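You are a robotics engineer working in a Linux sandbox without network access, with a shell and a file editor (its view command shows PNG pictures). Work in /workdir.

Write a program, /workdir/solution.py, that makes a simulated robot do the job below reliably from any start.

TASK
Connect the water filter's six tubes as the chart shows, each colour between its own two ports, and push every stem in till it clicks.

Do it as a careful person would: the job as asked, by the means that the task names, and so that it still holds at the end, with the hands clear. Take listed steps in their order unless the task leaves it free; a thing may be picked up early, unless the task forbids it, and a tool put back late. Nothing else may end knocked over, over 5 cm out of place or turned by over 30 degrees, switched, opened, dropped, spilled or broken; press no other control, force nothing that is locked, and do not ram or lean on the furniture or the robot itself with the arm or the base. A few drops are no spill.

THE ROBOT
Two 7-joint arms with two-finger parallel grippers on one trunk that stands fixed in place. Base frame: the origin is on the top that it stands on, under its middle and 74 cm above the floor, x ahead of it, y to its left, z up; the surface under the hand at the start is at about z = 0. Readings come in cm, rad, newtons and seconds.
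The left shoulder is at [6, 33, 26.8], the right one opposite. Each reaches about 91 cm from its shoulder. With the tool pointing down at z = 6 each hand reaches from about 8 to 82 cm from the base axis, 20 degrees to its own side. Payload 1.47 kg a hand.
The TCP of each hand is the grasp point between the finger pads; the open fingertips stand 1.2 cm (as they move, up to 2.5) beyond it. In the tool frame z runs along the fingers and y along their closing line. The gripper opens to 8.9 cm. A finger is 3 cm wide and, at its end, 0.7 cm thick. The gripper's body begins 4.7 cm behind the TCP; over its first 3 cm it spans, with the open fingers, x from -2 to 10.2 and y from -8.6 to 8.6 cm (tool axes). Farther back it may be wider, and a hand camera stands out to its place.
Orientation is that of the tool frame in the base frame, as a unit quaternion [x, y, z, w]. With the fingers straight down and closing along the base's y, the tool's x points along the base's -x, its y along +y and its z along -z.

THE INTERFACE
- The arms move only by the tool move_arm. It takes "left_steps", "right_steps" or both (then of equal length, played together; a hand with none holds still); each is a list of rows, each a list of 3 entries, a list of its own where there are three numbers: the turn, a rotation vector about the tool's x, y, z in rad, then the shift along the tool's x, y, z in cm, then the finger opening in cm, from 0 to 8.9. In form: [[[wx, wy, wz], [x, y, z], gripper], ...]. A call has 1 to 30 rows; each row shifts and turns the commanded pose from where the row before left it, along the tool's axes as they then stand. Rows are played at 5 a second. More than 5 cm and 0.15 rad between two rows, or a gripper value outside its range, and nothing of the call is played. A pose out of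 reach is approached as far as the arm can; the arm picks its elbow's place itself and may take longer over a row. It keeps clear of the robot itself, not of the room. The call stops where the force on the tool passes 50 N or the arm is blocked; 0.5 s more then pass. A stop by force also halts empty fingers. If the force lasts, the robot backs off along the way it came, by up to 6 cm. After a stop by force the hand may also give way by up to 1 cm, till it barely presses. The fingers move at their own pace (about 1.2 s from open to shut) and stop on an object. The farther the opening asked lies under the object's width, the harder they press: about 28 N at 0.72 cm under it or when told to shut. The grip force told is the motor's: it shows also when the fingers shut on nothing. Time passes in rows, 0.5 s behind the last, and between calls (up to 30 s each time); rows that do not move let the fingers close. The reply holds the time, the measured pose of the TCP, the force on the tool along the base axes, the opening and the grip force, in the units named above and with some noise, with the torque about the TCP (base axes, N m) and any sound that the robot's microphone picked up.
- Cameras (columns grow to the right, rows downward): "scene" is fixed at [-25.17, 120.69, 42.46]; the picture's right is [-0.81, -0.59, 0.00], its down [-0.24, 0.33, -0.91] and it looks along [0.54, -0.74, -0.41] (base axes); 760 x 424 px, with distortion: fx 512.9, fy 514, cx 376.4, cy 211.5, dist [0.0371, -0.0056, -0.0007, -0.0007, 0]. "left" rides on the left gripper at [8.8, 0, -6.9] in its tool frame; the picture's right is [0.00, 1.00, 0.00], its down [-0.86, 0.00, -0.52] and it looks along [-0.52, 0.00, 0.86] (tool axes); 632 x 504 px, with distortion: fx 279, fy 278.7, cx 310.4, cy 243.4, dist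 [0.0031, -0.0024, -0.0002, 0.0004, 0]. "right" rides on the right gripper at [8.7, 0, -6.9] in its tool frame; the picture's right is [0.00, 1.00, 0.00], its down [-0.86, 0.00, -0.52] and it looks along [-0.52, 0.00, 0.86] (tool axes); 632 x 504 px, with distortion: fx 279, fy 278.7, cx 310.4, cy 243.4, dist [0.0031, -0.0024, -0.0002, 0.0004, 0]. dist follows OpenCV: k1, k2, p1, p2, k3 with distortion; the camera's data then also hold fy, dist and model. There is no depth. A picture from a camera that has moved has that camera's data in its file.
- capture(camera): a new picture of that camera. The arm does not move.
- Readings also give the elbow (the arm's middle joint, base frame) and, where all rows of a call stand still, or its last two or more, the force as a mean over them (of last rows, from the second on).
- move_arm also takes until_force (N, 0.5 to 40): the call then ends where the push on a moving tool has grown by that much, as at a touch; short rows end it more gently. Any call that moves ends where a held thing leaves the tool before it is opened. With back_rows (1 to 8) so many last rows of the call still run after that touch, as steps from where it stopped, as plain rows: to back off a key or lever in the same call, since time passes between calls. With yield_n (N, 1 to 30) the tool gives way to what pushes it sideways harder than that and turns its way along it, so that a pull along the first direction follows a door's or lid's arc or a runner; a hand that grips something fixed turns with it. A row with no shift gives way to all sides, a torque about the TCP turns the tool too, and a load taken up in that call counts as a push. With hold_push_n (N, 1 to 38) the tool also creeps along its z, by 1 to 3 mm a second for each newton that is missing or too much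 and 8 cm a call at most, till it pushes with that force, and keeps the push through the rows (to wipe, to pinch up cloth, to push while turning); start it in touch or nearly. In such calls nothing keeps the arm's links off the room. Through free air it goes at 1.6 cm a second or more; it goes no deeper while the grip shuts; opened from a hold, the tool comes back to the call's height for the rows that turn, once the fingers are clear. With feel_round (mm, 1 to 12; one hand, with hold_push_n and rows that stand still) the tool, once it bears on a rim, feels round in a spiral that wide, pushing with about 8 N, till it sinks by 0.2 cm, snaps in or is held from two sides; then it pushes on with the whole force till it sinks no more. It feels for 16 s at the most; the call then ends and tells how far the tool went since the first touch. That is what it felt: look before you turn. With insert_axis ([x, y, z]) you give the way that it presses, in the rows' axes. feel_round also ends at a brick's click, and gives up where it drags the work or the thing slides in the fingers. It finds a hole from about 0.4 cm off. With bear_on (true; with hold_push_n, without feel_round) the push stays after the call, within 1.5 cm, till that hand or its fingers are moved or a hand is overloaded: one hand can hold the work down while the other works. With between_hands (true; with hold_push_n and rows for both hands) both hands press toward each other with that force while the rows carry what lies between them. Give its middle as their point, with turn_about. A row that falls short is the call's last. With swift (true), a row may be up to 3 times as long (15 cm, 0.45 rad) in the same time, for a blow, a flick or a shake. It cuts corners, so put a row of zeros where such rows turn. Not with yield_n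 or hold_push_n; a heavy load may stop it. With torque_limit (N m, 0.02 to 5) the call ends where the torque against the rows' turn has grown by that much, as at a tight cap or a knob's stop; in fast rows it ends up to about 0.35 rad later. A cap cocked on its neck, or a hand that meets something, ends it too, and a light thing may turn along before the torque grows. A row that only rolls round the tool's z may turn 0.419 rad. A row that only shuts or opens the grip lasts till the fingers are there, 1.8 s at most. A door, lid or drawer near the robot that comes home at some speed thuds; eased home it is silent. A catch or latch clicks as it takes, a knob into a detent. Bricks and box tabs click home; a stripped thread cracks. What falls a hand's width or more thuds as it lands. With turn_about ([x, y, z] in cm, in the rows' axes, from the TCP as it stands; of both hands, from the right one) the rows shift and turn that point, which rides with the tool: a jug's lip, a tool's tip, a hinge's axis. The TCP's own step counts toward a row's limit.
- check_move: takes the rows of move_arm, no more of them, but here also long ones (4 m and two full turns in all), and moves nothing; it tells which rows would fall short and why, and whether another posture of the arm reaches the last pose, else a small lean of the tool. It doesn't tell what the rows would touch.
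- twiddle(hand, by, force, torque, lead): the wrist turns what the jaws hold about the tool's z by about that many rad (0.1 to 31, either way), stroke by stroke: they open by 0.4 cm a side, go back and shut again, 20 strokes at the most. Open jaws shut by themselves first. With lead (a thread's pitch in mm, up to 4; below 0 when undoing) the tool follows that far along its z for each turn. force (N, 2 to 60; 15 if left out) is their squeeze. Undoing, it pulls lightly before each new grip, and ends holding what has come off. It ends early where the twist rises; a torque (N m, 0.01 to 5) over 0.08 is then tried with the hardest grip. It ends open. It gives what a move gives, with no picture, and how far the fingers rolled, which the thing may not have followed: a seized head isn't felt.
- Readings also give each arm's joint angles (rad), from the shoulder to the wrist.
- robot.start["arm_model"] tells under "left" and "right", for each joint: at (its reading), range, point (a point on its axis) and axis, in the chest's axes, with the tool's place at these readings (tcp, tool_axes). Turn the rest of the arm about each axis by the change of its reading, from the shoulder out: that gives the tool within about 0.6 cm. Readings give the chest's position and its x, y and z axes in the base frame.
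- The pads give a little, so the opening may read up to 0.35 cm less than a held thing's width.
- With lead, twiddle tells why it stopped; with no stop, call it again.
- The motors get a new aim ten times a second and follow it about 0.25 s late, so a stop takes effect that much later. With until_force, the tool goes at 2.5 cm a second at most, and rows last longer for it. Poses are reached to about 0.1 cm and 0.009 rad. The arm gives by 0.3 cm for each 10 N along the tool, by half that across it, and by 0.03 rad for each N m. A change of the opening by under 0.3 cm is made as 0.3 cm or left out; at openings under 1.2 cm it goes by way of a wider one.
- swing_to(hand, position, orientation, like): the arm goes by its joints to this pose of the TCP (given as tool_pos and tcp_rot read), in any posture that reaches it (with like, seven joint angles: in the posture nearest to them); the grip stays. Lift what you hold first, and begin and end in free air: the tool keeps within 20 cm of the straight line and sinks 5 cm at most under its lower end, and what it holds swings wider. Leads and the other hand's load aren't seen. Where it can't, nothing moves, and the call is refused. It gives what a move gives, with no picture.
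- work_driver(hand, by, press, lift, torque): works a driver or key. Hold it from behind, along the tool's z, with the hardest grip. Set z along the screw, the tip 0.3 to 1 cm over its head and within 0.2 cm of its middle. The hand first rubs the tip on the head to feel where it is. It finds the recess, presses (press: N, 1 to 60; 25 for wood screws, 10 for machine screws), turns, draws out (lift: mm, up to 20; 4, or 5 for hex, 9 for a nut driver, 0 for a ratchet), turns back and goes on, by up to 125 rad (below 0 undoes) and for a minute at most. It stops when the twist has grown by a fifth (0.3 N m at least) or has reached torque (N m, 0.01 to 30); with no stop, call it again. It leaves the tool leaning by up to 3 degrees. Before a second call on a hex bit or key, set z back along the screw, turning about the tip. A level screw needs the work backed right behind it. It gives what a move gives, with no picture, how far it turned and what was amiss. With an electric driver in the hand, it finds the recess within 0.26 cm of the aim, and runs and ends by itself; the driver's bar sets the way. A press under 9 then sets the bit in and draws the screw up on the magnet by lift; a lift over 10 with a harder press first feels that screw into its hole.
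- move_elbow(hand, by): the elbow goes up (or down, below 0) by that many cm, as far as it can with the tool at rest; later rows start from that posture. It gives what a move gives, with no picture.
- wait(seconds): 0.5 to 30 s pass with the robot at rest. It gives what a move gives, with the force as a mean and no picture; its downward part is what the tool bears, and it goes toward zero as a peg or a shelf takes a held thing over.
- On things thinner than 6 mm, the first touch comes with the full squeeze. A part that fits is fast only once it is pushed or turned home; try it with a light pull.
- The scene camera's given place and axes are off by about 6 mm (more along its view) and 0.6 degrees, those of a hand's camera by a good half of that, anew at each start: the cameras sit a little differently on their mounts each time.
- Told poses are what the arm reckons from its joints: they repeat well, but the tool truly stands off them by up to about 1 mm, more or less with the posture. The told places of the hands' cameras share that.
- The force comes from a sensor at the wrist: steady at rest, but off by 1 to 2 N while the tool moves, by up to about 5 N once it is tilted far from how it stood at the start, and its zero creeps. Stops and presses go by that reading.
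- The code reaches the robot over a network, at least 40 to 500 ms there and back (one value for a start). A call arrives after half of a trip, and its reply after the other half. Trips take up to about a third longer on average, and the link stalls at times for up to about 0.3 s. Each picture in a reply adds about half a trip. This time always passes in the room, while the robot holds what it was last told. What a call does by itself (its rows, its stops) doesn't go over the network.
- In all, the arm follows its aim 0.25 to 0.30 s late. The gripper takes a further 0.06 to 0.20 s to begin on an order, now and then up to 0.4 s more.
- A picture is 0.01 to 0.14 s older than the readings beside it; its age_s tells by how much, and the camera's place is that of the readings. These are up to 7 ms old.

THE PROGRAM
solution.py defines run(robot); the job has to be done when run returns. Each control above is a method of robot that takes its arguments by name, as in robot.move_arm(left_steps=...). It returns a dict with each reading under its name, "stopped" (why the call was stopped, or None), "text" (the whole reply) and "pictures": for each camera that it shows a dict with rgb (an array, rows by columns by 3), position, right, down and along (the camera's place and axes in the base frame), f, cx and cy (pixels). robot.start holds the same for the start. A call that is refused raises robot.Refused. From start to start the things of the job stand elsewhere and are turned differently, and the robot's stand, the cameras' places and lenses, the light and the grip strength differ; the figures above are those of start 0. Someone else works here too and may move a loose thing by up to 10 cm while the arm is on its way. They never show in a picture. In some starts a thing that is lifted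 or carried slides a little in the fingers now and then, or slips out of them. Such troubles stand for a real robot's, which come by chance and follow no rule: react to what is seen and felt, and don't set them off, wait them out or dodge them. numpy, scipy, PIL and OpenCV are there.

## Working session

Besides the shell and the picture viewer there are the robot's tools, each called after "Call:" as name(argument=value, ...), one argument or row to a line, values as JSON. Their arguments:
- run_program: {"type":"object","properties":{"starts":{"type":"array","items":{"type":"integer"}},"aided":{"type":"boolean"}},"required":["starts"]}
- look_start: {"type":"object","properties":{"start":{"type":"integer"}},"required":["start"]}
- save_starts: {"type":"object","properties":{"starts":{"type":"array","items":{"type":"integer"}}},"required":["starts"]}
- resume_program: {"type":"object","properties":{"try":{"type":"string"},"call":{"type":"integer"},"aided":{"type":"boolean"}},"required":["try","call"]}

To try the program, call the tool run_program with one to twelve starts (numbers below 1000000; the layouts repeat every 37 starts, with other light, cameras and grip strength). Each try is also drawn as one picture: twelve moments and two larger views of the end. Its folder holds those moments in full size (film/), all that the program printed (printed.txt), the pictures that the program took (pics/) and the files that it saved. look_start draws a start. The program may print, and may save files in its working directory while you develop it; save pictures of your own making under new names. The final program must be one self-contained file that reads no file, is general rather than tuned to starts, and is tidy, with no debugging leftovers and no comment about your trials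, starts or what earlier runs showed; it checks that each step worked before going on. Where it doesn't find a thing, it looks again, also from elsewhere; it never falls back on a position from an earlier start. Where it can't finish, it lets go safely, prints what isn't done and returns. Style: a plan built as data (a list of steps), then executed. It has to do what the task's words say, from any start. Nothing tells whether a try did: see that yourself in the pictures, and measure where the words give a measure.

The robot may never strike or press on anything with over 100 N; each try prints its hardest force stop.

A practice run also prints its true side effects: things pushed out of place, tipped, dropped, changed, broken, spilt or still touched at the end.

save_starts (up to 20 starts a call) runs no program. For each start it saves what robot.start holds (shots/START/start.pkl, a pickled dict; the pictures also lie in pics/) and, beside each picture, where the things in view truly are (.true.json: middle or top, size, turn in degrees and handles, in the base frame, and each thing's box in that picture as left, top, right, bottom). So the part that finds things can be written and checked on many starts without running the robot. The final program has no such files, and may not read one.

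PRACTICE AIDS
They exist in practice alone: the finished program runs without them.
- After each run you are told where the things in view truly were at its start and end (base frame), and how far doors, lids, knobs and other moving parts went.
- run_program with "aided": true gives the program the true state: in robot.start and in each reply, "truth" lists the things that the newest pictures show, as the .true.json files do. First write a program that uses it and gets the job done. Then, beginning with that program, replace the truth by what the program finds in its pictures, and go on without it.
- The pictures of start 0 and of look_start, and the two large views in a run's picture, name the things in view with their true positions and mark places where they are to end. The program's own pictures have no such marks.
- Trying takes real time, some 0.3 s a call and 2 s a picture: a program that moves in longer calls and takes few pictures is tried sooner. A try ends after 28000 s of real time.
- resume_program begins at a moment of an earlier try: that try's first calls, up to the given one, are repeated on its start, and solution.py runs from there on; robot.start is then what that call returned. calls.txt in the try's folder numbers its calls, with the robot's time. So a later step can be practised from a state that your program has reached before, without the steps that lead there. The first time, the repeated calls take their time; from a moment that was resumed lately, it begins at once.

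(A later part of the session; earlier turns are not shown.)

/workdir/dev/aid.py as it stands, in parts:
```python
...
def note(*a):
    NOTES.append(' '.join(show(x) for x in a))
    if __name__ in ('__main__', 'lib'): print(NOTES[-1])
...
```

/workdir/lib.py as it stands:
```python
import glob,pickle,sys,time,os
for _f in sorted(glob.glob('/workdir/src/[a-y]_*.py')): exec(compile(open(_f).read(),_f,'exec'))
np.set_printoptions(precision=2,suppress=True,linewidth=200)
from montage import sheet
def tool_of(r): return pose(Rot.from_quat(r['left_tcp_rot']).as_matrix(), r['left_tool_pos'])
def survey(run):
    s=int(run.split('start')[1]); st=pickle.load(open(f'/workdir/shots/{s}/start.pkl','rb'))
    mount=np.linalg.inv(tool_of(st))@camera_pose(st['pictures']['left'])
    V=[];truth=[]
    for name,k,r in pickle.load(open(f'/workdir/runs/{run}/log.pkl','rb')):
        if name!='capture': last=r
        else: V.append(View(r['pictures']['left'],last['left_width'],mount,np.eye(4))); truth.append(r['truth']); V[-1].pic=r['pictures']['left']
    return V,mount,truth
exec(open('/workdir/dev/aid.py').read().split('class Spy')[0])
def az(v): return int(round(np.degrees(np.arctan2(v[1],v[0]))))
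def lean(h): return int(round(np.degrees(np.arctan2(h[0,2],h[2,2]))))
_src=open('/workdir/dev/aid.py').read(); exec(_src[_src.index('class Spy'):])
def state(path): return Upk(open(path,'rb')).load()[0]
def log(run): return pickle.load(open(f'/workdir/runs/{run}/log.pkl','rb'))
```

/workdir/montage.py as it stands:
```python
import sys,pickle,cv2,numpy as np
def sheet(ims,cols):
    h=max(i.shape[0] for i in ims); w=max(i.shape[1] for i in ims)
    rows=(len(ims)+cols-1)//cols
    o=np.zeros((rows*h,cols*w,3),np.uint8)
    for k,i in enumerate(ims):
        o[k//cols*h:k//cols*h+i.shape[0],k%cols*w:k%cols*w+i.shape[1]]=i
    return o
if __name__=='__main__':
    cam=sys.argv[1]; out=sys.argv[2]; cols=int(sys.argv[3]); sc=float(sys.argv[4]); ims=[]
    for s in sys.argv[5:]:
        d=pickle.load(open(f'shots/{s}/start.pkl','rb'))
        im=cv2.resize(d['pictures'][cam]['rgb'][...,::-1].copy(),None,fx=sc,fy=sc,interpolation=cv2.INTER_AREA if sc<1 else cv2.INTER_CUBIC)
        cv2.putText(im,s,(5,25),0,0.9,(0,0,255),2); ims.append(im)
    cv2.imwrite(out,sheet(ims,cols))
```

```bash
cd /workdir; cat runs/015_start4/notes.txt | cut -c1-230; cat > t8.py <<'EOF'
from lib import *
for d in sorted(glob.glob('runs/015_*')):
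    f=sorted(glob.glob(d+'/state*.pkl'),key=lambda f:int(f.split('state')[1][:-4]))[1]; j=state(f); note(d,j.room.board,j.room.chart,j.arm.correction[:3,3])
EOF
python3 t8.py
```

```text
== make_room at call 0 clock 0.00 real 0.00
== survey at call 2 clock 5.00 real 9.05
== first_end black drain membrane waste at call 23 clock 38.40 real 87.48
first black drain 1.18 <[0.72 0.   4.72] z az0 pol34 x az0> <[10.   78.48  0.7 ] z az178 pol90 x az-2> <[42.17 27.45  4.64] z az-173 pol180 x az-105> [-0.87  0.69 -0.17  1.88 -0.75  1.26  2.57] [ 2.16 -0.44 -1.61  2.46 -1.09  1.25
   closer 67.40 <[10.   78.48  0.7 ] z az178 pol90 x az88>
  in hand 46 tip [ 0.02 -0.03 -0.05] ang [ 0.05 -0.1 ] F [-0.13  0.01  0.01] [-0.01 -0.02  0.01] w 1.39 q [-0.83  0.69 -0.22  1.89 -0.72  1.24  2.55] t 79.10
  in hand 53 tip [-0.06 -0.   -0.02] ang [-3.15  0.12] F [ 0.27  0.13 -0.62] [-0.01  0.06  0.05] w 1.39 q [ 1.95 -0.33 -1.4   2.46 -0.96  1.22 -0.66] t 92.50
  probe [0. 0. 0.] -> [ 0.07  0.05 -0.02] False [0.  0.2 0.1]
  probe [-0.04 -0.16  0.04] -> [-0.07 -0.23 -0.  ] False [0.  0.2 0.4]
  probe [-0.08  0.    0.09] -> [-0.07  0.03  0.  ] False [0.  0.6 0.3]
  probe [0.08 0.32 0.01] -> [ 0.04  0.29 -0.57] False [0.2 0.4 0.4]
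  push 0.63 [-1.27  0.58  3.83]  1.39
  push 0.82 [-1.17  0.5   3.73]  1.39
  push 0.92 [-1.15 -0.28  6.83]  1.39
  push 1.02 [-0.7   1.03 11.14]  1.39
  push 1.11 [-2.91  0.69 13.56]  1.39
  push 1.41 [-0.21  0.42 12.14]  1.39
HEARD 68 snap
  push 1.59 [-1.87 -0.83 12.04] snap 1.39
  in hand 70 tip [-0.04  0.04  0.04] ang [-1.79  0.29] F [ 0.6 -1.5  4.3] [ 0.15 -0.07 -0.02] w 1.39 q [ 2.18 -0.26 -1.66  2.48 -0.97  1.11 -0.62] t 123.10
  plugs <[42.18 27.42  4.6 ] z az-102 pol178 x az-90> <[42.91 51.25  6.78] z az93 pol127 x az3>
== second_end black membrane waste drain at call 73 clock 126.90 real 330.15
   free 131.00 <[42.18 27.42  4.6 ] z az-102 pol178 x az-90> <[42.91 51.25  6.78] z az93 pol127 x az3>
   free 134.90 <[42.18 27.42  4.6 ] z az-102 pol178 x az-90> <[42.91 51.25  6.78] z az93 pol127 x az3>
   free 138.80 <[42.18 27.42  4.6 ] z az-102 pol178 x az-90> <[42.91 51.25  6.78] z az93 pol127 x az3>
   closer 151.70 <[42.91 51.25  6.78] z az93 pol127 x az3>
second black membrane waste 0.62 <[1.74 0.   4.47] z az0 pol32 x az0> <[42.91 51.25  6.78] z az93 pol127 x az49> <[44.74 46.26  4.64] z az43 pol180 x az60> -0.19 [ 1.73 -0.59 -1.77  2.21 -0.99  1.4   1.74] [ 1.54 -1.02 -1.79  1.94
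  in hand 97 tip [ 0.   -0.05 -0.06] ang [ 0.14 -1.63] F [-0.09 -0.06 -0.25] [0.03 0.02 0.01] w 1.39 q [ 1.73 -0.6  -1.77  2.21 -0.99  1.41  1.74] t 163.00
  in hand 108 tip [0.03 0.07 0.02] ang [-1.45  1.07] F [-0.37 -0.44 -0.77] [ 0.02 -0.03  0.02] w 1.39 q [ 1.53 -0.96 -1.75  1.92 -0.5   1.47  1.08] t 173.20
  probe [0. 0. 0.] -> [-0.01 -0.05 -0.63] False [-0.4 -0.7 -1.2]
  push 0.64 [-1.6  -1.92  3.1 ]  1.39
  push 0.82 [-1.31 -0.29  3.33]  1.39
  push 1.03 [-1.57 -0.51  5.2 ]  1.39
  push 1.11 [-1.52 -1.38  7.38]  1.39
  push 1.24 [-2.19 -1.58 10.06]  1.39
  push 1.45 [-0.89 -0.55  9.1 ]  1.39
HEARD 117 snap
  push 1.63 [-1.11 -0.39 10.04] snap 1.39
  in hand 119 tip [0.03 0.06 0.01] ang [-1.22  0.96] F [ 1.  -1.3  3.2] [-0.1   0.    0.04] w 1.39 q [ 1.55 -0.99 -1.81  1.94 -0.54  1.41  1.07] t 190.80
  plugs <[42.22 27.58  4.6 ] z az78 pol178 x az-90> <[44.81 46.22  4.6 ] z az-85 pol178 x az-90>
runs/015_start0 <[31.1  48.02  0.11] z az0 pol0 x az0> <[45.85 44.67  0.6 ] z az179 pol60 x az-1> [ 0.18  0.62 -0.28]
runs/015_start1 <[31.14 48.    0.02] z az0 pol0 x az0> <[46.54 47.74  0.6 ] z az-179 pol60 x az1> [ 0.31  0.1  -0.27]
runs/015_start10 <[31.34 47.98  0.02] z az0 pol0 x az0> <[46.74 50.36  0.6 ] z az-179 pol60 x az1> [0.1  0.43 0.02]
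runs/015_start13 <[36.25 48.1  -0.02] z az0 pol0 x az0> <[51.5  50.29  0.6 ] z az178 pol60 x az-2> [-0.14 -0.06 -0.57]
runs/015_start2 <[31.26 48.03  0.  ] z az0 pol0 x az0> <[45.86 49.23  0.6 ] z az-180 pol60 x az0> [-0.19  0.08  0.53]
runs/015_start4 <[36.14 47.94 -0.01] z az0 pol0 x az0> <[52.09 48.22  0.6 ] z az180 pol60 x az0> [-0.01  0.04  0.03]
runs/015_start5 <[36.25 47.99  0.02] z az0 pol0 x az0> <[51.15 45.83  0.6 ] z az-179 pol60 x az1> [-0.21 -0.    0.33]
runs/015_start8 <[31.08 47.98  0.01] z az0 pol0 x az0> <[45.68 44.99  0.6 ] z az180 pol60 x az0> [ 0.12 -0.11 -0.17]
runs/015_start9 <[31.29 48.11  0.01] z az0 pol0 x az0> <[46.19 47.91  0.6 ] z az-178 pol60 x az2> [ 0.11 -0.35  0.4 ]
```

```bash
cd /workdir && for s in 13 5 2 9; do echo "#### $s"; tail -n +3 runs/015_start$s/notes.txt | grep -v '^  File\|^    \|^Trace\|^$' | cut -c1-215; done
```

```text
#### 13
== first_end yellow carbon in sediment out at call 23 clock 38.30 real 93.55
first yellow carbon in 1.13 <[0.72 0.   4.72] z az0 pol34 x az0> <[ 9.02 19.02  0.74] z az161 pol89 x az-19> <[44.84 53.12  4.63] z az106 pol180 x az-75> [ 2.51 -0.9  -1.98  2.56 -0.42  1.29 -2.31] [ 0.01  0.17 -0.2
   closer 70.20 <[ 9.02 19.02  0.74] z az161 pol89 x az71>
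  in hand 48 tip [ 0.07 -0.   -0.  ] ang [0.24 0.05] F [ 0.05  0.43 -0.53] [-0.02  0.07  0.07] w 1.35 q [ 2.52 -0.89 -1.98  2.56 -0.41  1.28 -2.32] t 78.70
  in hand 55 tip [ 0.19 -0.09 -0.09] ang [ 1.35 -1.49] F [ 0.1   0.08 -0.18] [-0.02  0.    0.01] w 1.35 q [-0.03  0.1  -0.15  2.32 -0.75  0.93 -0.97] t 90.50
  probe [0. 0. 0.] -> [-0.05 -0.01 -0.59] False [-0.3  0.3  0.7]
  push 0.60 [-1.75 -0.27  4.96]  1.35
  push 0.83 [-1.92 -0.06  4.53]  1.35
  push 0.99 [-2.47 -0.43  5.29]  1.35
  push 1.07 [-3.54 -0.79  8.39]  1.35
  push 1.12 [-3.22 -0.57 10.76]  1.35
  push 1.21 [-4.98 -1.08 14.92]  1.35
  push 1.23 [-4.37 -0.68 16.92]  1.35
HEARD 65 snap
  push 1.54 [-3.78 -0.31 16.08] snap 1.35
  in hand 67 tip [ 0.04  0.08 -0.02] ang [-1.19  1.71] F [0.7 0.7 5.3] [ 0.17 -0.03 -0.04] w 1.35 q [-0.04  0.17 -0.16  2.33 -0.79  0.86 -0.9 ] t 110.40
  plugs <[44.87 52.96  4.7 ] z az-30 pol178 x az-90> <[46.76 50.58 30.26] z az-31 pol10 x az90>
== second_end yellow sediment out carbon in at call 70 clock 114.30 real 299.46
   free 120.40 <[44.83 52.98  4.7 ] z az-30 pol179 x az-90> <[45.66 51.04 30.38] z az-31 pol7 x az90>
   free 123.80 <[44.83 52.98  4.7 ] z az-30 pol179 x az-90> <[45.66 51.04 30.38] z az-31 pol7 x az90>
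   free 127.00 <[44.83 52.98  4.7 ] z az-30 pol179 x az-90> <[45.66 51.04 30.38] z az-31 pol7 x az90>
   closer 148.30 <[45.66 51.04 30.38] z az-31 pol7 x az90>
second yellow sediment out 1.82 <[-3.43  0.    2.27] z az180 pol75 x az-180> <[45.66 51.04 30.38] z az-31 pol7 x az-105> <[44.82 60.62  4.63] z az-91 pol180 x az105> 0.01 [-1.67 -0.49  1.87  2.61 -1.56  1.4  -0.5 ] 
  in hand 94 tip [0.09 0.19 0.  ] ang [0.25 2.03] F [ 0.09 -0.76  0.08] [-0.06 -0.03  0.  ] w 1.35 q [-1.66 -0.51  1.86  2.61 -1.55  1.38 -0.5 ] t 160.10
  in hand 105 tip [-0.06  0.2  -0.11] ang [1.26 4.85] F [ 0.29  0.63 -0.02] [-0.01  0.04 -0.01] w 1.32 q [-1.24  0.92  0.28  1.42  0.66  1.82 -2.45] t 173.20
  probe [0. 0. 0.] -> [ 0.04  0.05 -0.1 ] False [0.2 0.2 0.2]
  probe [ 0.   -0.12  0.02] -> [-0.07 -0.13 -0.22] False [ 0.4 -1.   0.1]
  probe [ 0.08 -0.2  -0.04] -> [ 0.   -0.18 -0.3 ] False [ 0.   0.6 -0.2]
  probe [ 0.08 -0.28 -0.1 ] -> [ 0.09 -0.18 -0.2 ] False [ 0.1  0.6 -0.2]
  probe [ 0.   -0.32 -0.09] -> [-0.02 -0.24 -0.37] False [ 0.4  2.2 -0.3]
  probe [ 0.   -0.36 -0.13] -> [ 0.07 -0.45 -0.08] False [0.5 0.5 0.1]
  probe [-0.16 -0.24 -0.11] -> [-0.1  -0.18 -0.2 ] False [1.4 0.2 0.2]
  probe [-0.12 -0.32 -0.1 ] -> [-0.2  -0.24 -0.12] False [0.6 0.6 0.2]
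  probe [ 0.08 -0.24 -0.08] -> [ 0.02 -0.18 -0.31] False [-0.2  0.4  0.1]
  probe [ 0.08 -0.28 -0.11] -> [ 0.11 -0.26 -0.18] False [0.2 0.3 0. ]
  probe [ 0.04 -0.04 -0.08] -> [ 0.07 -0.01 -0.1 ] False [-0.1  0.6  0.5]
  probe [-0.04 -0.36 -0.09] -> [-0.05 -0.28 -0.24] False [0.2 2.5 0.7]
  probe [ 0.  -0.4 -0.1] -> [-0.02 -0.46 -0.08] False [0.  0.4 0.4]
  probe [-0.08 -0.12 -0.06] -> [-0.04 -0.2  -0.37] False [ 0.8 -0.3 -0.4]
  probe [-0.08 -0.12 -0.09] -> [-0.07 -0.02 -0.1 ] False [0.5 0.3 0.3]
  probe [ 0.12 -0.24 -0.08] -> [-0.01 -0.18 -0.31] False [-0.4  0.2 -0.2]
<run_path>.Trouble: the bore was not found
#### 5
== first_end green membrane in carbon out at call 23 clock 40.20 real 102.02
first green membrane in 5.62 <[0.72 0.   4.72] z az0 pol34 x az0> <[24.43 82.56  0.7 ] z az-171 pol90 x az9> <[27.65 44.2   4.67] z az-81 pol180 x az135> [-0.84  1.23 -0.08  0.87 -0.54  1.82  2.48] [-1.3  -0.47  0.3
   closer 65.30 <[24.43 82.56  0.7 ] z az-171 pol90 x az99>
  in hand 46 tip [ 0.02 -0.03  0.04] ang [-0.02  0.14] F [ 0.21 -1.21 -1.14] [ 0.09  0.15 -0.15] w 1.40 q [-0.81  1.23 -0.14  0.86 -0.49  1.81  2.46] t 72.30
  in hand 53 tip [0.02 0.02 0.04] ang [ 1.12 -0.  ] F [-0.65  0.56 -0.31] [-0.06 -0.06  0.  ] w 1.40 q [-1.26 -0.59  0.23  2.93  0.78  1.13  0.81] t 84.50
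  probe [ 0.  0. -0.] -> [-0.05 -0.06 -0.6 ] False [-0.6  0.3 -0.9]
  push 0.68 [-1.46 -2.58  3.14]  1.40
  push 0.85 [-0.6  -1.91  2.98]  1.40
  push 1.03 [-0.96 -2.48  4.7 ]  1.40
  push 1.15 [-1.62 -3.28  7.53]  1.40
  push 1.31 [-1.6  -2.51  8.94]  1.40
HEARD 61 snap
  push 1.52 [-1.45 -2.32  9.07] snap 1.40
  in hand 63 tip [0.05 0.04 0.06] ang [ 0.19 -0.22] F [-0.2  0.2  2.6] [-0.06 -0.13  0.02] w 1.40 q [-1.24 -0.48  0.24  2.96  0.84  1.01  0.72] t 101.80
  plugs <[27.6 44.2  4.7] z az0 pol180 x az-90> <[27.68 44.62 30.5 ] z az-45 pol2 x az90>
== second_end green carbon out membrane in at call 66 clock 106.20 real 287.04
   free 111.90 <[27.6 44.2  4.7] z az0 pol180 x az-90> <[27.68 44.62 30.5 ] z az-45 pol2 x az90>
   free 116.00 <[27.6 44.2  4.7] z az0 pol180 x az-90> <[27.68 44.62 30.5 ] z az-45 pol2 x az90>
   free 119.40 <[27.6 44.2  4.7] z az0 pol180 x az-90> <[27.68 44.62 30.5 ] z az-45 pol2 x az90>
   closer 140.10 <[27.68 44.62 30.5 ] z az-45 pol2 x az90>
second green carbon out 1.81 <[-3.13  0.    3.26] z az180 pol62 x az-180> <[27.68 44.62 30.5 ] z az-45 pol2 x az-60> <[27.66 53.    4.67] z az-87 pol180 x az60> -0.00 [ 0.58  0.48 -0.22  2.4  -0.84  2.24 -0.33] [ 1.
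REFUSED 87 swing_to it found no way there; nothing moved
<run_path>.Trouble: no free way for the arm
#### 2
== first_end blue polisher in membrane pure at call 23 clock 36.10 real 84.06
first blue polisher in 3.81 <[0.72 0.   4.72] z az0 pol34 x az0> <[11.4  21.48  0.7 ] z az178 pol90 x az-2> <[22.66 35.43  4.65] z az-90 pol180 x az90> [ 2.18 -0.81 -1.96  2.64 -0.38  1.24 -2.36] [-1.1  -0.51  0.35 
   closer 77.70 <[11.4  21.48  0.7 ] z az178 pol90 x az88>
  in hand 50 tip [ 0.03  0.01 -0.02] ang [0.05 0.05] F [-0.48  1.58 -0.22] [-0.14 -0.03  0.2 ] w 1.40 q [ 2.2  -0.76 -1.98  2.64 -0.35  1.22 -2.4 ] t 89.90
  in hand 57 tip [0.18 0.04 0.07] ang [ 2.01 -0.42] F [-0.51  0.3  -0.9 ] [-0.11 -0.08  0.04] w 1.35 q [-1.05 -0.61  0.26  2.91  0.53  1.36  0.44] t 101.60
  probe [0. 0. 0.] -> [ 0.02  0.06 -0.02] False [-0.7  0.6 -0.4]
  probe [ 0.   -0.16  0.04] -> [-0.1  -0.2  -0.47] False [-1.4  0.2 -0.5]
  push 0.58 [-3.42 -1.77  5.01]  1.35
  push 0.77 [-2.15 -1.38  5.21]  1.35
  push 0.95 [-3.58  0.95  5.43]  1.35
  push 1.04 [-2.3  -2.14  9.15]  1.35
  push 1.11 [-1.5  -2.27 12.52]  1.35
  push 1.22 [-4.61 -0.66 17.34]  1.35
HEARD 68 snap
  push 1.48 [-2.07 -2.42 14.93] snap 1.35
  in hand 70 tip [0.2  0.02 0.07] ang [ 2.26 -0.67] F [ 0.2 -0.5  2.4] [-0.31 -0.11  0.09] w 1.35 q [-1.04 -0.51  0.28  2.95  0.56  1.22  0.4 ] t 122.70
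  plugs <[22.59 35.44  4.7 ] z az102 pol179 x az-90> <[ 0.2  42.16  8.87] z az163 pol120 x az73>
== second_end blue membrane pure polisher in at call 73 clock 126.30 real 347.42
   free 131.40 <[22.59 35.44  4.7 ] z az102 pol179 x az-90> <[ 0.24 42.15  8.49] z az163 pol123 x az73>
   free 137.20 <[22.61 35.36  4.7 ] z az-78 pol179 x az-90> <[ 0.29 42.07  8.24] z az162 pol124 x az72>
   free 140.80 <[22.61 35.36  4.7 ] z az-78 pol179 x az-90> <[ 0.14 42.05  8.19] z az163 pol123 x az73>
   closer 156.40 <[ 0.19 42.03  7.82] z az163 pol125 x az73>
second blue membrane pure 4.56 <[2.4  0.   4.14] z az0 pol45 x az0> <[ 0.19 42.03  7.82] z az163 pol125 x az73> <[39.86 42.13  4.65] z az106 pol180 x az-75> -2.38 [-0.58 -0.05 -0.33  2.8  -0.3   1.52  0.99] [-0.07  
<run_path>.Trouble: the fingers met something
#### 9
== first_end red supply sediment in at call 23 clock 37.60 real 96.16
first red supply 0.86 <[0.72 0.   4.72] z az0 pol34 x az0> <[48.39 82.29  0.7 ] z az5 pol90 x az-175> <[34.22 68.62  4.66] z az-171 pol180 x az45> [-1.29  1.08 -0.02  1.47 -1.65 -0.91  0.73] [-0.82  0.67 -0.07  1.5 
   closer 67.00 <[48.39 82.29  0.7 ] z az5 pol90 x az-85>
  in hand 49 tip [-0.05 -0.07 -0.04] ang [-0.26 -0.02] F [0.38 1.05 0.97] [-0.08  0.16 -0.11] w 1.40 q [-1.28  1.08 -0.03  1.48 -1.64 -0.92  0.72] t 76.00
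REFUSED 51 swing_to it found no way there; nothing moved
<run_path>.Trouble: no free way for the arm
```

View /workdir/runs/015_start13/film.png

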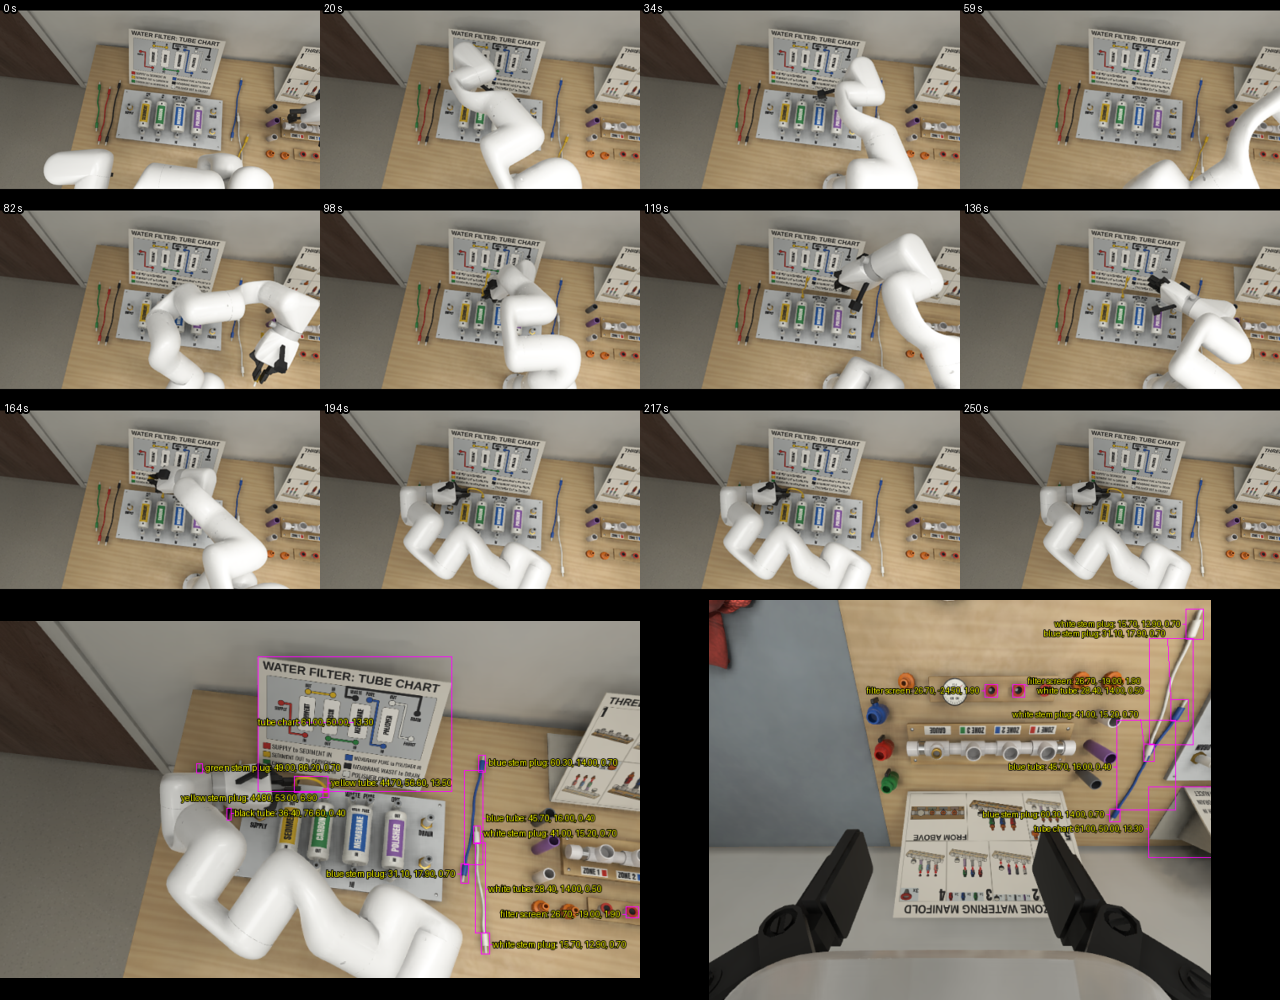

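```bash
cd /workdir; ls -la . src dev; wc -l src/*.py dev/*.py; cat mk.sh; cat src/a_head.py src/b_kin.py
```

```text
.:
total 160
drwxr-xr-x  9 agent agent  4096 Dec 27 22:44 .
drwxr-xr-x 22 root  root   4096 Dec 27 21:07 ..
-rw-r--r--  1 agent agent  1142 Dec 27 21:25 an.py
drwxr-xr-x  2 agent agent  4096 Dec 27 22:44 dev
-rw-r--r--  1 agent agent  1198 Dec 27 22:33 lib.py
-rwxr-xr-x  1 agent agent   146 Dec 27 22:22 mk.sh
-rw-r--r--  1 agent agent  3509 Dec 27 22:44 mock.py
-rw-r--r--  1 agent agent   760 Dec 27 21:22 montage.py
drwxr-xr-x  2 agent agent  4096 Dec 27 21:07 pics
drwxr-xr-x 26 agent agent  4096 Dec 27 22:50 runs
-rw-r--r--  1 agent agent   534 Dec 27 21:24 sh.py
drwxr-xr-x 39 agent agent  4096 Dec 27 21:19 shots
-rw-r--r--  1 agent agent 59971 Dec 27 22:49 solution.py
drwxr-xr-x  2 agent agent  4096 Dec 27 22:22 src
drwxr-xr-x  3 agent agent  4096 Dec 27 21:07 start0
-rw-r--r--  1 agent agent  2520 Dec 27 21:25 t1.py
-rw-r--r--  1 agent agent   939 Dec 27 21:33 t2.py
-rw-r--r--  1 agent agent  4792 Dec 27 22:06 t3.py
-rw-r--r--  1 agent agent   690 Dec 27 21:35 t4.py
-rw-r--r--  1 agent agent   835 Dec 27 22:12 t5.py
-rw-r--r--  1 agent agent   549 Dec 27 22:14 t6.py
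-rw-r--r--  1 agent agent  1411 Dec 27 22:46 t7.py
-rw-r--r--  1 agent agent   217 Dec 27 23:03 t8.py
-rw-r--r--  1 agent agent   791 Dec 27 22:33 t9.py
drwxr-xr-x  2 agent agent  4096 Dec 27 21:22 v

dev:
total 80
drwxr-xr-x 2 agent agent 4096 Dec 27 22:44 .
drwxr-xr-x 9 agent agent 4096 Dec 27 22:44 ..
-rw-r--r-- 1 agent agent 6058 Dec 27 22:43 aid.py
-rw-r--r-- 1 agent agent 3813 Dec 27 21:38 base.py
-rw-r--r-- 1 agent agent 2017 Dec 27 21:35 body.py
-rw-r--r-- 1 agent agent  652 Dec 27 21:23 e1.py
-rw-r--r-- 1 agent agent 1039 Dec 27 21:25 e2.py
-rw-r--r-- 1 agent agent  828 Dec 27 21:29 e3.py
-rw-r--r-- 1 agent agent  774 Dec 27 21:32 e4.py
-rw-r--r-- 1 agent agent 2125 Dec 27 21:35 e5.py
-rw-r--r-- 1 agent agent 1500 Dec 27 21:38 e6.py
-rw-r--r-- 1 agent agent 1135 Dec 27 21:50 e7.py
-rw-r--r-- 1 agent agent  815 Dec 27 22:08 e8.py
-rw-r--r-- 1 agent agent 2236 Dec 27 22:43 fs.pkl
-rw-r--r-- 1 agent agent 1268 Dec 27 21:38 h.py
-rw-r--r-- 1 agent agent 3312 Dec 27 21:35 kin.py
-rw-r--r-- 1 agent agent  176 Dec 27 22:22 r1.py
-rw-r--r-- 1 agent agent  925 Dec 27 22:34 r2.py
-rw-r--r-- 1 agent agent  637 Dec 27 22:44 r3.py

src:
total 76
drwxr-xr-x 2 agent agent  4096 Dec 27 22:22 .
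drwxr-xr-x 9 agent agent  4096 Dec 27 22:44 ..
-rw-r--r-- 1 agent agent  3729 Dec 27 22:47 a_head.py
-rw-r--r-- 1 agent agent  4908 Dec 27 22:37 b_kin.py
-rw-r--r-- 1 agent agent  3861 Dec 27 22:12 c_view.py
-rw-r--r-- 1 agent agent  5161 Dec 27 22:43 d_board.py
-rw-r--r-- 1 agent agent  9301 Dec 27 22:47 h_room.py
-rw-r--r-- 1 agent agent  4491 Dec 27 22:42 i_arm.py
-rw-r--r-- 1 agent agent 11713 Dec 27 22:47 j_grasp.py
-rw-r--r-- 1 agent agent  2777 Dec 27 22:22 k_push.py
-rw-r--r-- 1 agent agent  7335 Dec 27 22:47 m_job.py
  104 src/a_head.py
   97 src/b_kin.py
   80 src/c_view.py
  106 src/d_board.py
  174 src/h_room.py
  101 src/i_arm.py
  190 src/j_grasp.py
   57 src/k_push.py
  152 src/m_job.py
  101 dev/aid.py
   73 dev/base.py
   44 dev/body.py
   11 dev/e1.py
   20 dev/e2.py
   18 dev/e3.py
   15 dev/e4.py
   35 dev/e5.py
   22 dev/e6.py
   16 dev/e7.py
   16 dev/e8.py
   19 dev/h.py
   64 dev/kin.py
    2 dev/r1.py
   12 dev/r2.py
    7 dev/r3.py
 1536 total
#!/bin/bash
cd /workdir; cat src/[a-y]_*.py dev/aid.py "$@" > solution.py; python3 -c "import ast;ast.parse(open('/workdir/solution.py').read())"
"""Connects the six tubes of the water filter with the left hand.

Lengths are in cm, angles in rad and forces in N. A pose is a 4 x 4 matrix in the base frame.
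A plug's frame has its origin at the stem's tip and its z along the stem, outward.
"""
import cv2
import numpy as np
from scipy import ndimage
from scipy.optimize import least_squares
from scipy.spatial import cKDTree
from scipy.spatial.transform import Rotation as Rot

# The board's ports in its own frame: x toward the chart, y toward the supply.
PORTS = {
    "supply": (3.0, 20.5), "faucet": (-4.0, -20.5), "drain": (6.0, -20.5),
    "sediment in": (-8.6, 12.5), "sediment out": (8.6, 12.5),
    "carbon out": (-8.6, 5.0), "carbon in": (8.6, 5.0),
    "membrane in": (-8.6, -3.8), "membrane waste": (8.6, -1.7), "membrane pure": (8.6, -5.9),
    "polisher in": (-8.6, -12.6), "polisher out": (8.6, -12.6),
}
CARTRIDGES = [(12.5, 2.65), (5.0, 2.65), (-3.8, 3.2), (-12.6, 2.65)]  # y and radius
CARTRIDGE_HALF = 6.85
BOARD_HALF, BOARD_TOP, PORT_TOP, POST_RADIUS, BORE_RADIUS = (12.5, 25.0), 1.1, 6.25, 0.9, 0.345
CHART_WIDTH, CHART_HEIGHT, CHART_LEAN = 42.0, 30.4, np.radians(29.6)
STEM, PLUG, STEM_RADIUS, SLEEVE_RADIUS, TUBE_RADIUS = 1.6, 4.4, 0.32, 0.7, 0.32
LENGTHS = {"red": 22, "yellow": 18, "green": 18, "blue": 26, "black": 26, "white": 22}
UP = np.array([0.0, 0.0, 1.0])


class Trouble(Exception):
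    """A step did not work."""


# ---------------------------------------------------------------- geometry

def unit(v):
    v = np.asarray(v, float)
    return v / np.maximum(np.linalg.norm(v, axis=-1, keepdims=True), 1e-9)


def heading(angle):
    """The level direction at this angle from the base's x."""
    return np.stack([np.cos(angle), np.sin(angle), np.zeros_like(angle)], -1)


def rotation(vector):
    return Rot.from_rotvec(vector).as_matrix()


def pose(R, p):
    R, p = np.asarray(R, float), np.asarray(p, float)
    T = np.zeros(np.broadcast_shapes(R.shape[:-2], p.shape[:-1]) + (4, 4))
    T[..., :3, :3], T[..., :3, 3], T[..., 3, 3] = R, p, 1
    return T


def frame(origin, z, x):
    """The pose with this z and with its x as near to the given one as can be."""
    z = unit(z)
    y = unit(np.cross(z, x))
    return pose(np.stack(np.broadcast_arrays(np.cross(y, z), y, z), -1), origin)


def shifted(T, v):
    return pose(T[..., :3, :3], T[..., :3, 3] + v)


def place(T, points):
    """Points given in the frames T, in the base frame."""
    return points @ np.swapaxes(T[..., :3, :3], -1, -2) + T[..., None, :3, 3]


def angle_between(a, b):
    return np.arccos(np.clip((unit(a) * unit(b)).sum(-1), -1, 1))


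def across(direction):
    """Two directions square to the given one and to each other."""
    direction = np.asarray(direction, float)
    other = np.where(np.abs(direction[..., 2:]) < 0.9, UP, [1.0, 0.0, 0.0])
    first = unit(np.cross(direction, other))
    return first, np.cross(direction, first)


def to_segment(p, a, b):
    """Distance of the points p from the line piece a-b."""
    ab = b - a
    t = np.clip(((p - a) * ab).sum(-1) / (ab * ab).sum(-1), 0, 1)
    return np.linalg.norm(p - a - t[..., None] * ab, axis=-1)


def to_box(p, low, high):
    """Distance of the points p from a box, below zero inside it."""
    out = np.maximum(np.asarray(low) - p, p - np.asarray(high))
    return np.linalg.norm(np.maximum(out, 0), axis=-1) + np.minimum(out.max(-1), 0)


def resampled(line, step):
    """The same line with its points evenly spaced, about a step apart."""
    along = np.r_[0, np.cumsum(np.linalg.norm(np.diff(line, axis=0), axis=1))]
    at = np.linspace(0, along[-1], max(2, int(round(along[-1] / step)) + 1))
    return np.stack([np.interp(at, along, column) for column in line.T], 1)


# ---------------------------------------------------------------- the arm's build

def turns(axis, angles):
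    """Rotation matrices about one axis by many angles."""
    k = np.array([[0, -axis[2], axis[1]], [axis[2], 0, -axis[0]], [-axis[1], axis[0], 0]])
    a = np.asarray(angles)[..., None, None]
    return np.eye(3) + np.sin(a) * k + (1 - np.cos(a)) * (k @ k)


class Kinematics:
    """The left arm's joints and links, for many postures at once."""

    def __init__(self, start):
        model = start["arm_model"]["left"]
        axes, origin = np.array(start["chest axes"]).T, np.array(start["chest position"])
        self.at = np.array(model["at"])
        self.low, self.high = np.array(model["range"]).T
        self.points = np.array(model["point"]) @ axes.T + origin
        self.axes = np.array([unit(a) for a in model["axis"]]) @ axes.T
        self.tool = pose(Rot.from_matrix(axes @ np.array(model["tool_axes"]).T).as_matrix(),
                         axes @ np.array(model["tcp"]) + origin)

    def forward(self, q):
        """Tool poses, joint points and joint axes of the postures q."""
        n = len(q)
        R, t = np.tile(np.eye(3), (n, 1, 1)), np.zeros((n, 3))
        points, axes = np.empty((n, 7, 3)), np.empty((n, 7, 3))
        for i in range(7):
            points[:, i], axes[:, i] = R @ self.points[i] + t, R @ self.axes[i]
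            R = R @ turns(self.axes[i], q[:, i] - self.at[i])
            t = points[:, i] - R @ self.points[i]
        T = np.tile(np.eye(4), (n, 1, 1))
        T[:, :3, :3], T[:, :3, 3] = R, t
        return T @ self.tool, points, axes

    def solve(self, goals, q, rounds=40, ease=0.3):
        """Postures for the goal poses, starting from q, and which of them reach."""
        q = np.array(q, float)
        for k in range(rounds + 1):
            T, points, axes = self.forward(q)
            turn = Rot.from_matrix(goals[:, :3, :3] @ T[:, :3, :3].transpose(0, 2, 1)).as_rotvec()
            miss = np.c_[(goals[:, :3, 3] - T[:, :3, 3]) / 30, turn]
            if k == rounds:
                return q, np.linalg.norm(miss, axis=1) < 0.006
            J = np.concatenate([np.cross(axes, T[:, None, :3, 3] - points) / 30, axes], 2)
            push = np.maximum(self.low + 0.6 - q, 0) - np.maximum(q - self.high + 0.6, 0)
            push[:, [1, 2]] -= 0.15 * q[:, [1, 2]]
            push *= ease * (k < rounds - 2)
            rest = miss - np.einsum("nij,ni->nj", J, push)
            gram = J.transpose(0, 2, 1) @ J + 0.001 * np.eye(6)
            step = push + (J @ np.linalg.solve(gram, rest[..., None]))[..., 0]
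            step /= np.maximum(1, np.abs(step).max(1, keepdims=True) / 0.5)
            q = np.clip(q + step, self.low + 0.08, self.high - 0.08)

    def seeds(self, goals):
        """Elbow-up first guesses for each goal, one for each way to hold the wrist."""
        wrist = goals[:, :3, 3] - 25 * goals[:, :3, 2] - self.points[0]
        heading = -np.arctan2(wrist[:, 1], wrist[:, 0])
        ways = [(j5, j6, j7) for j5, j6 in ((0, 1.4), (1.6, 1.2), (-1.6, 1.2), (0, -0.6)) for j7 in (-2, 0, 2)]
        q = np.tile([[0, -0.2, 0, 2.1, *w] for w in ways], (len(goals), 1, 1))
        q[:, :, 0] = np.clip(heading, -2.6, 2.6)[:, None]
        return q

    def slack(self, q):
        """How far the nearest joint is from its stop."""
        return np.minimum(q - self.low, self.high - q).min(-1)


FINGERTIP, FINGER_HALF, FINGER_BALLS = 2.5, 1.5, 28


def hand_balls(width):
    """Balls (x, y, z, radius) that fill the hand, in the tool frame, those of the fingers first."""
    w = width / 2
    tip = FINGERTIP - 1.3 * (width / 8.9) ** 3
    balls = []
    for side in (-1, 1):
        balls += [(x, side * (w + 0.35), tip - 0.3, 0.36) for x in (-1.2, -0.4, 0.4, 1.2)]
        balls += [(x, side * (w + 0.35), tip - 0.85, 0.36) for x in (-1.15, 1.15)]
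        balls += [(x, side * (w + 0.65), tip - z, 0.68) for x in (-0.85, 0.85) for z in (1.6, 2.6, 3.8, 5.2)]
    for side in (-1, 1):
        balls += [(0, side * (w + 2.4), tip - 5.9, 1.0), (0, side * (0.75 * w + 4.7), tip - 7.4, 1.1)]
        balls += [(x, side * y, -5.8, 1.2) for x in (-1.5, 1.5) for y in (1.4, 4.1)]
        balls += [(0, side * 2.6, -7.8, 3.0), (0, side * 1.9, -10.5, 3.5), (0, side * 1.2, -13.2, 4.0)]
        balls += [(-4.7, side * 0.8, z, 1.4) for z in (-9.4, -11.3)]
    balls += [(9.4, 0, -8.5, 2.2), (7, 0, -10.4, 0.9), (5, 0, -11.8, 0.9)]
    balls += [(0, 0, -17.3, 4.4), (0, 0, -21, 4.7), (0, 0, -25, 5.2), (0, 0, -29.5, 5.6)]
    return np.array(balls)


def arm_balls(points, axes):
    """Middles and radii of balls along the wrist and the forearm of each posture."""
    elbow, wrist, pivot = points[:, 3], points[:, 5], axes[:, 5]
    middles = [wrist - 4 * pivot, wrist + 4 * pivot] + [wrist + t * (elbow - wrist) for t in (0.25, 0.5, 0.75, 1)]
    return np.stack(middles, 1), np.array([6, 6, 8, 7.5, 7.5, 8])
```

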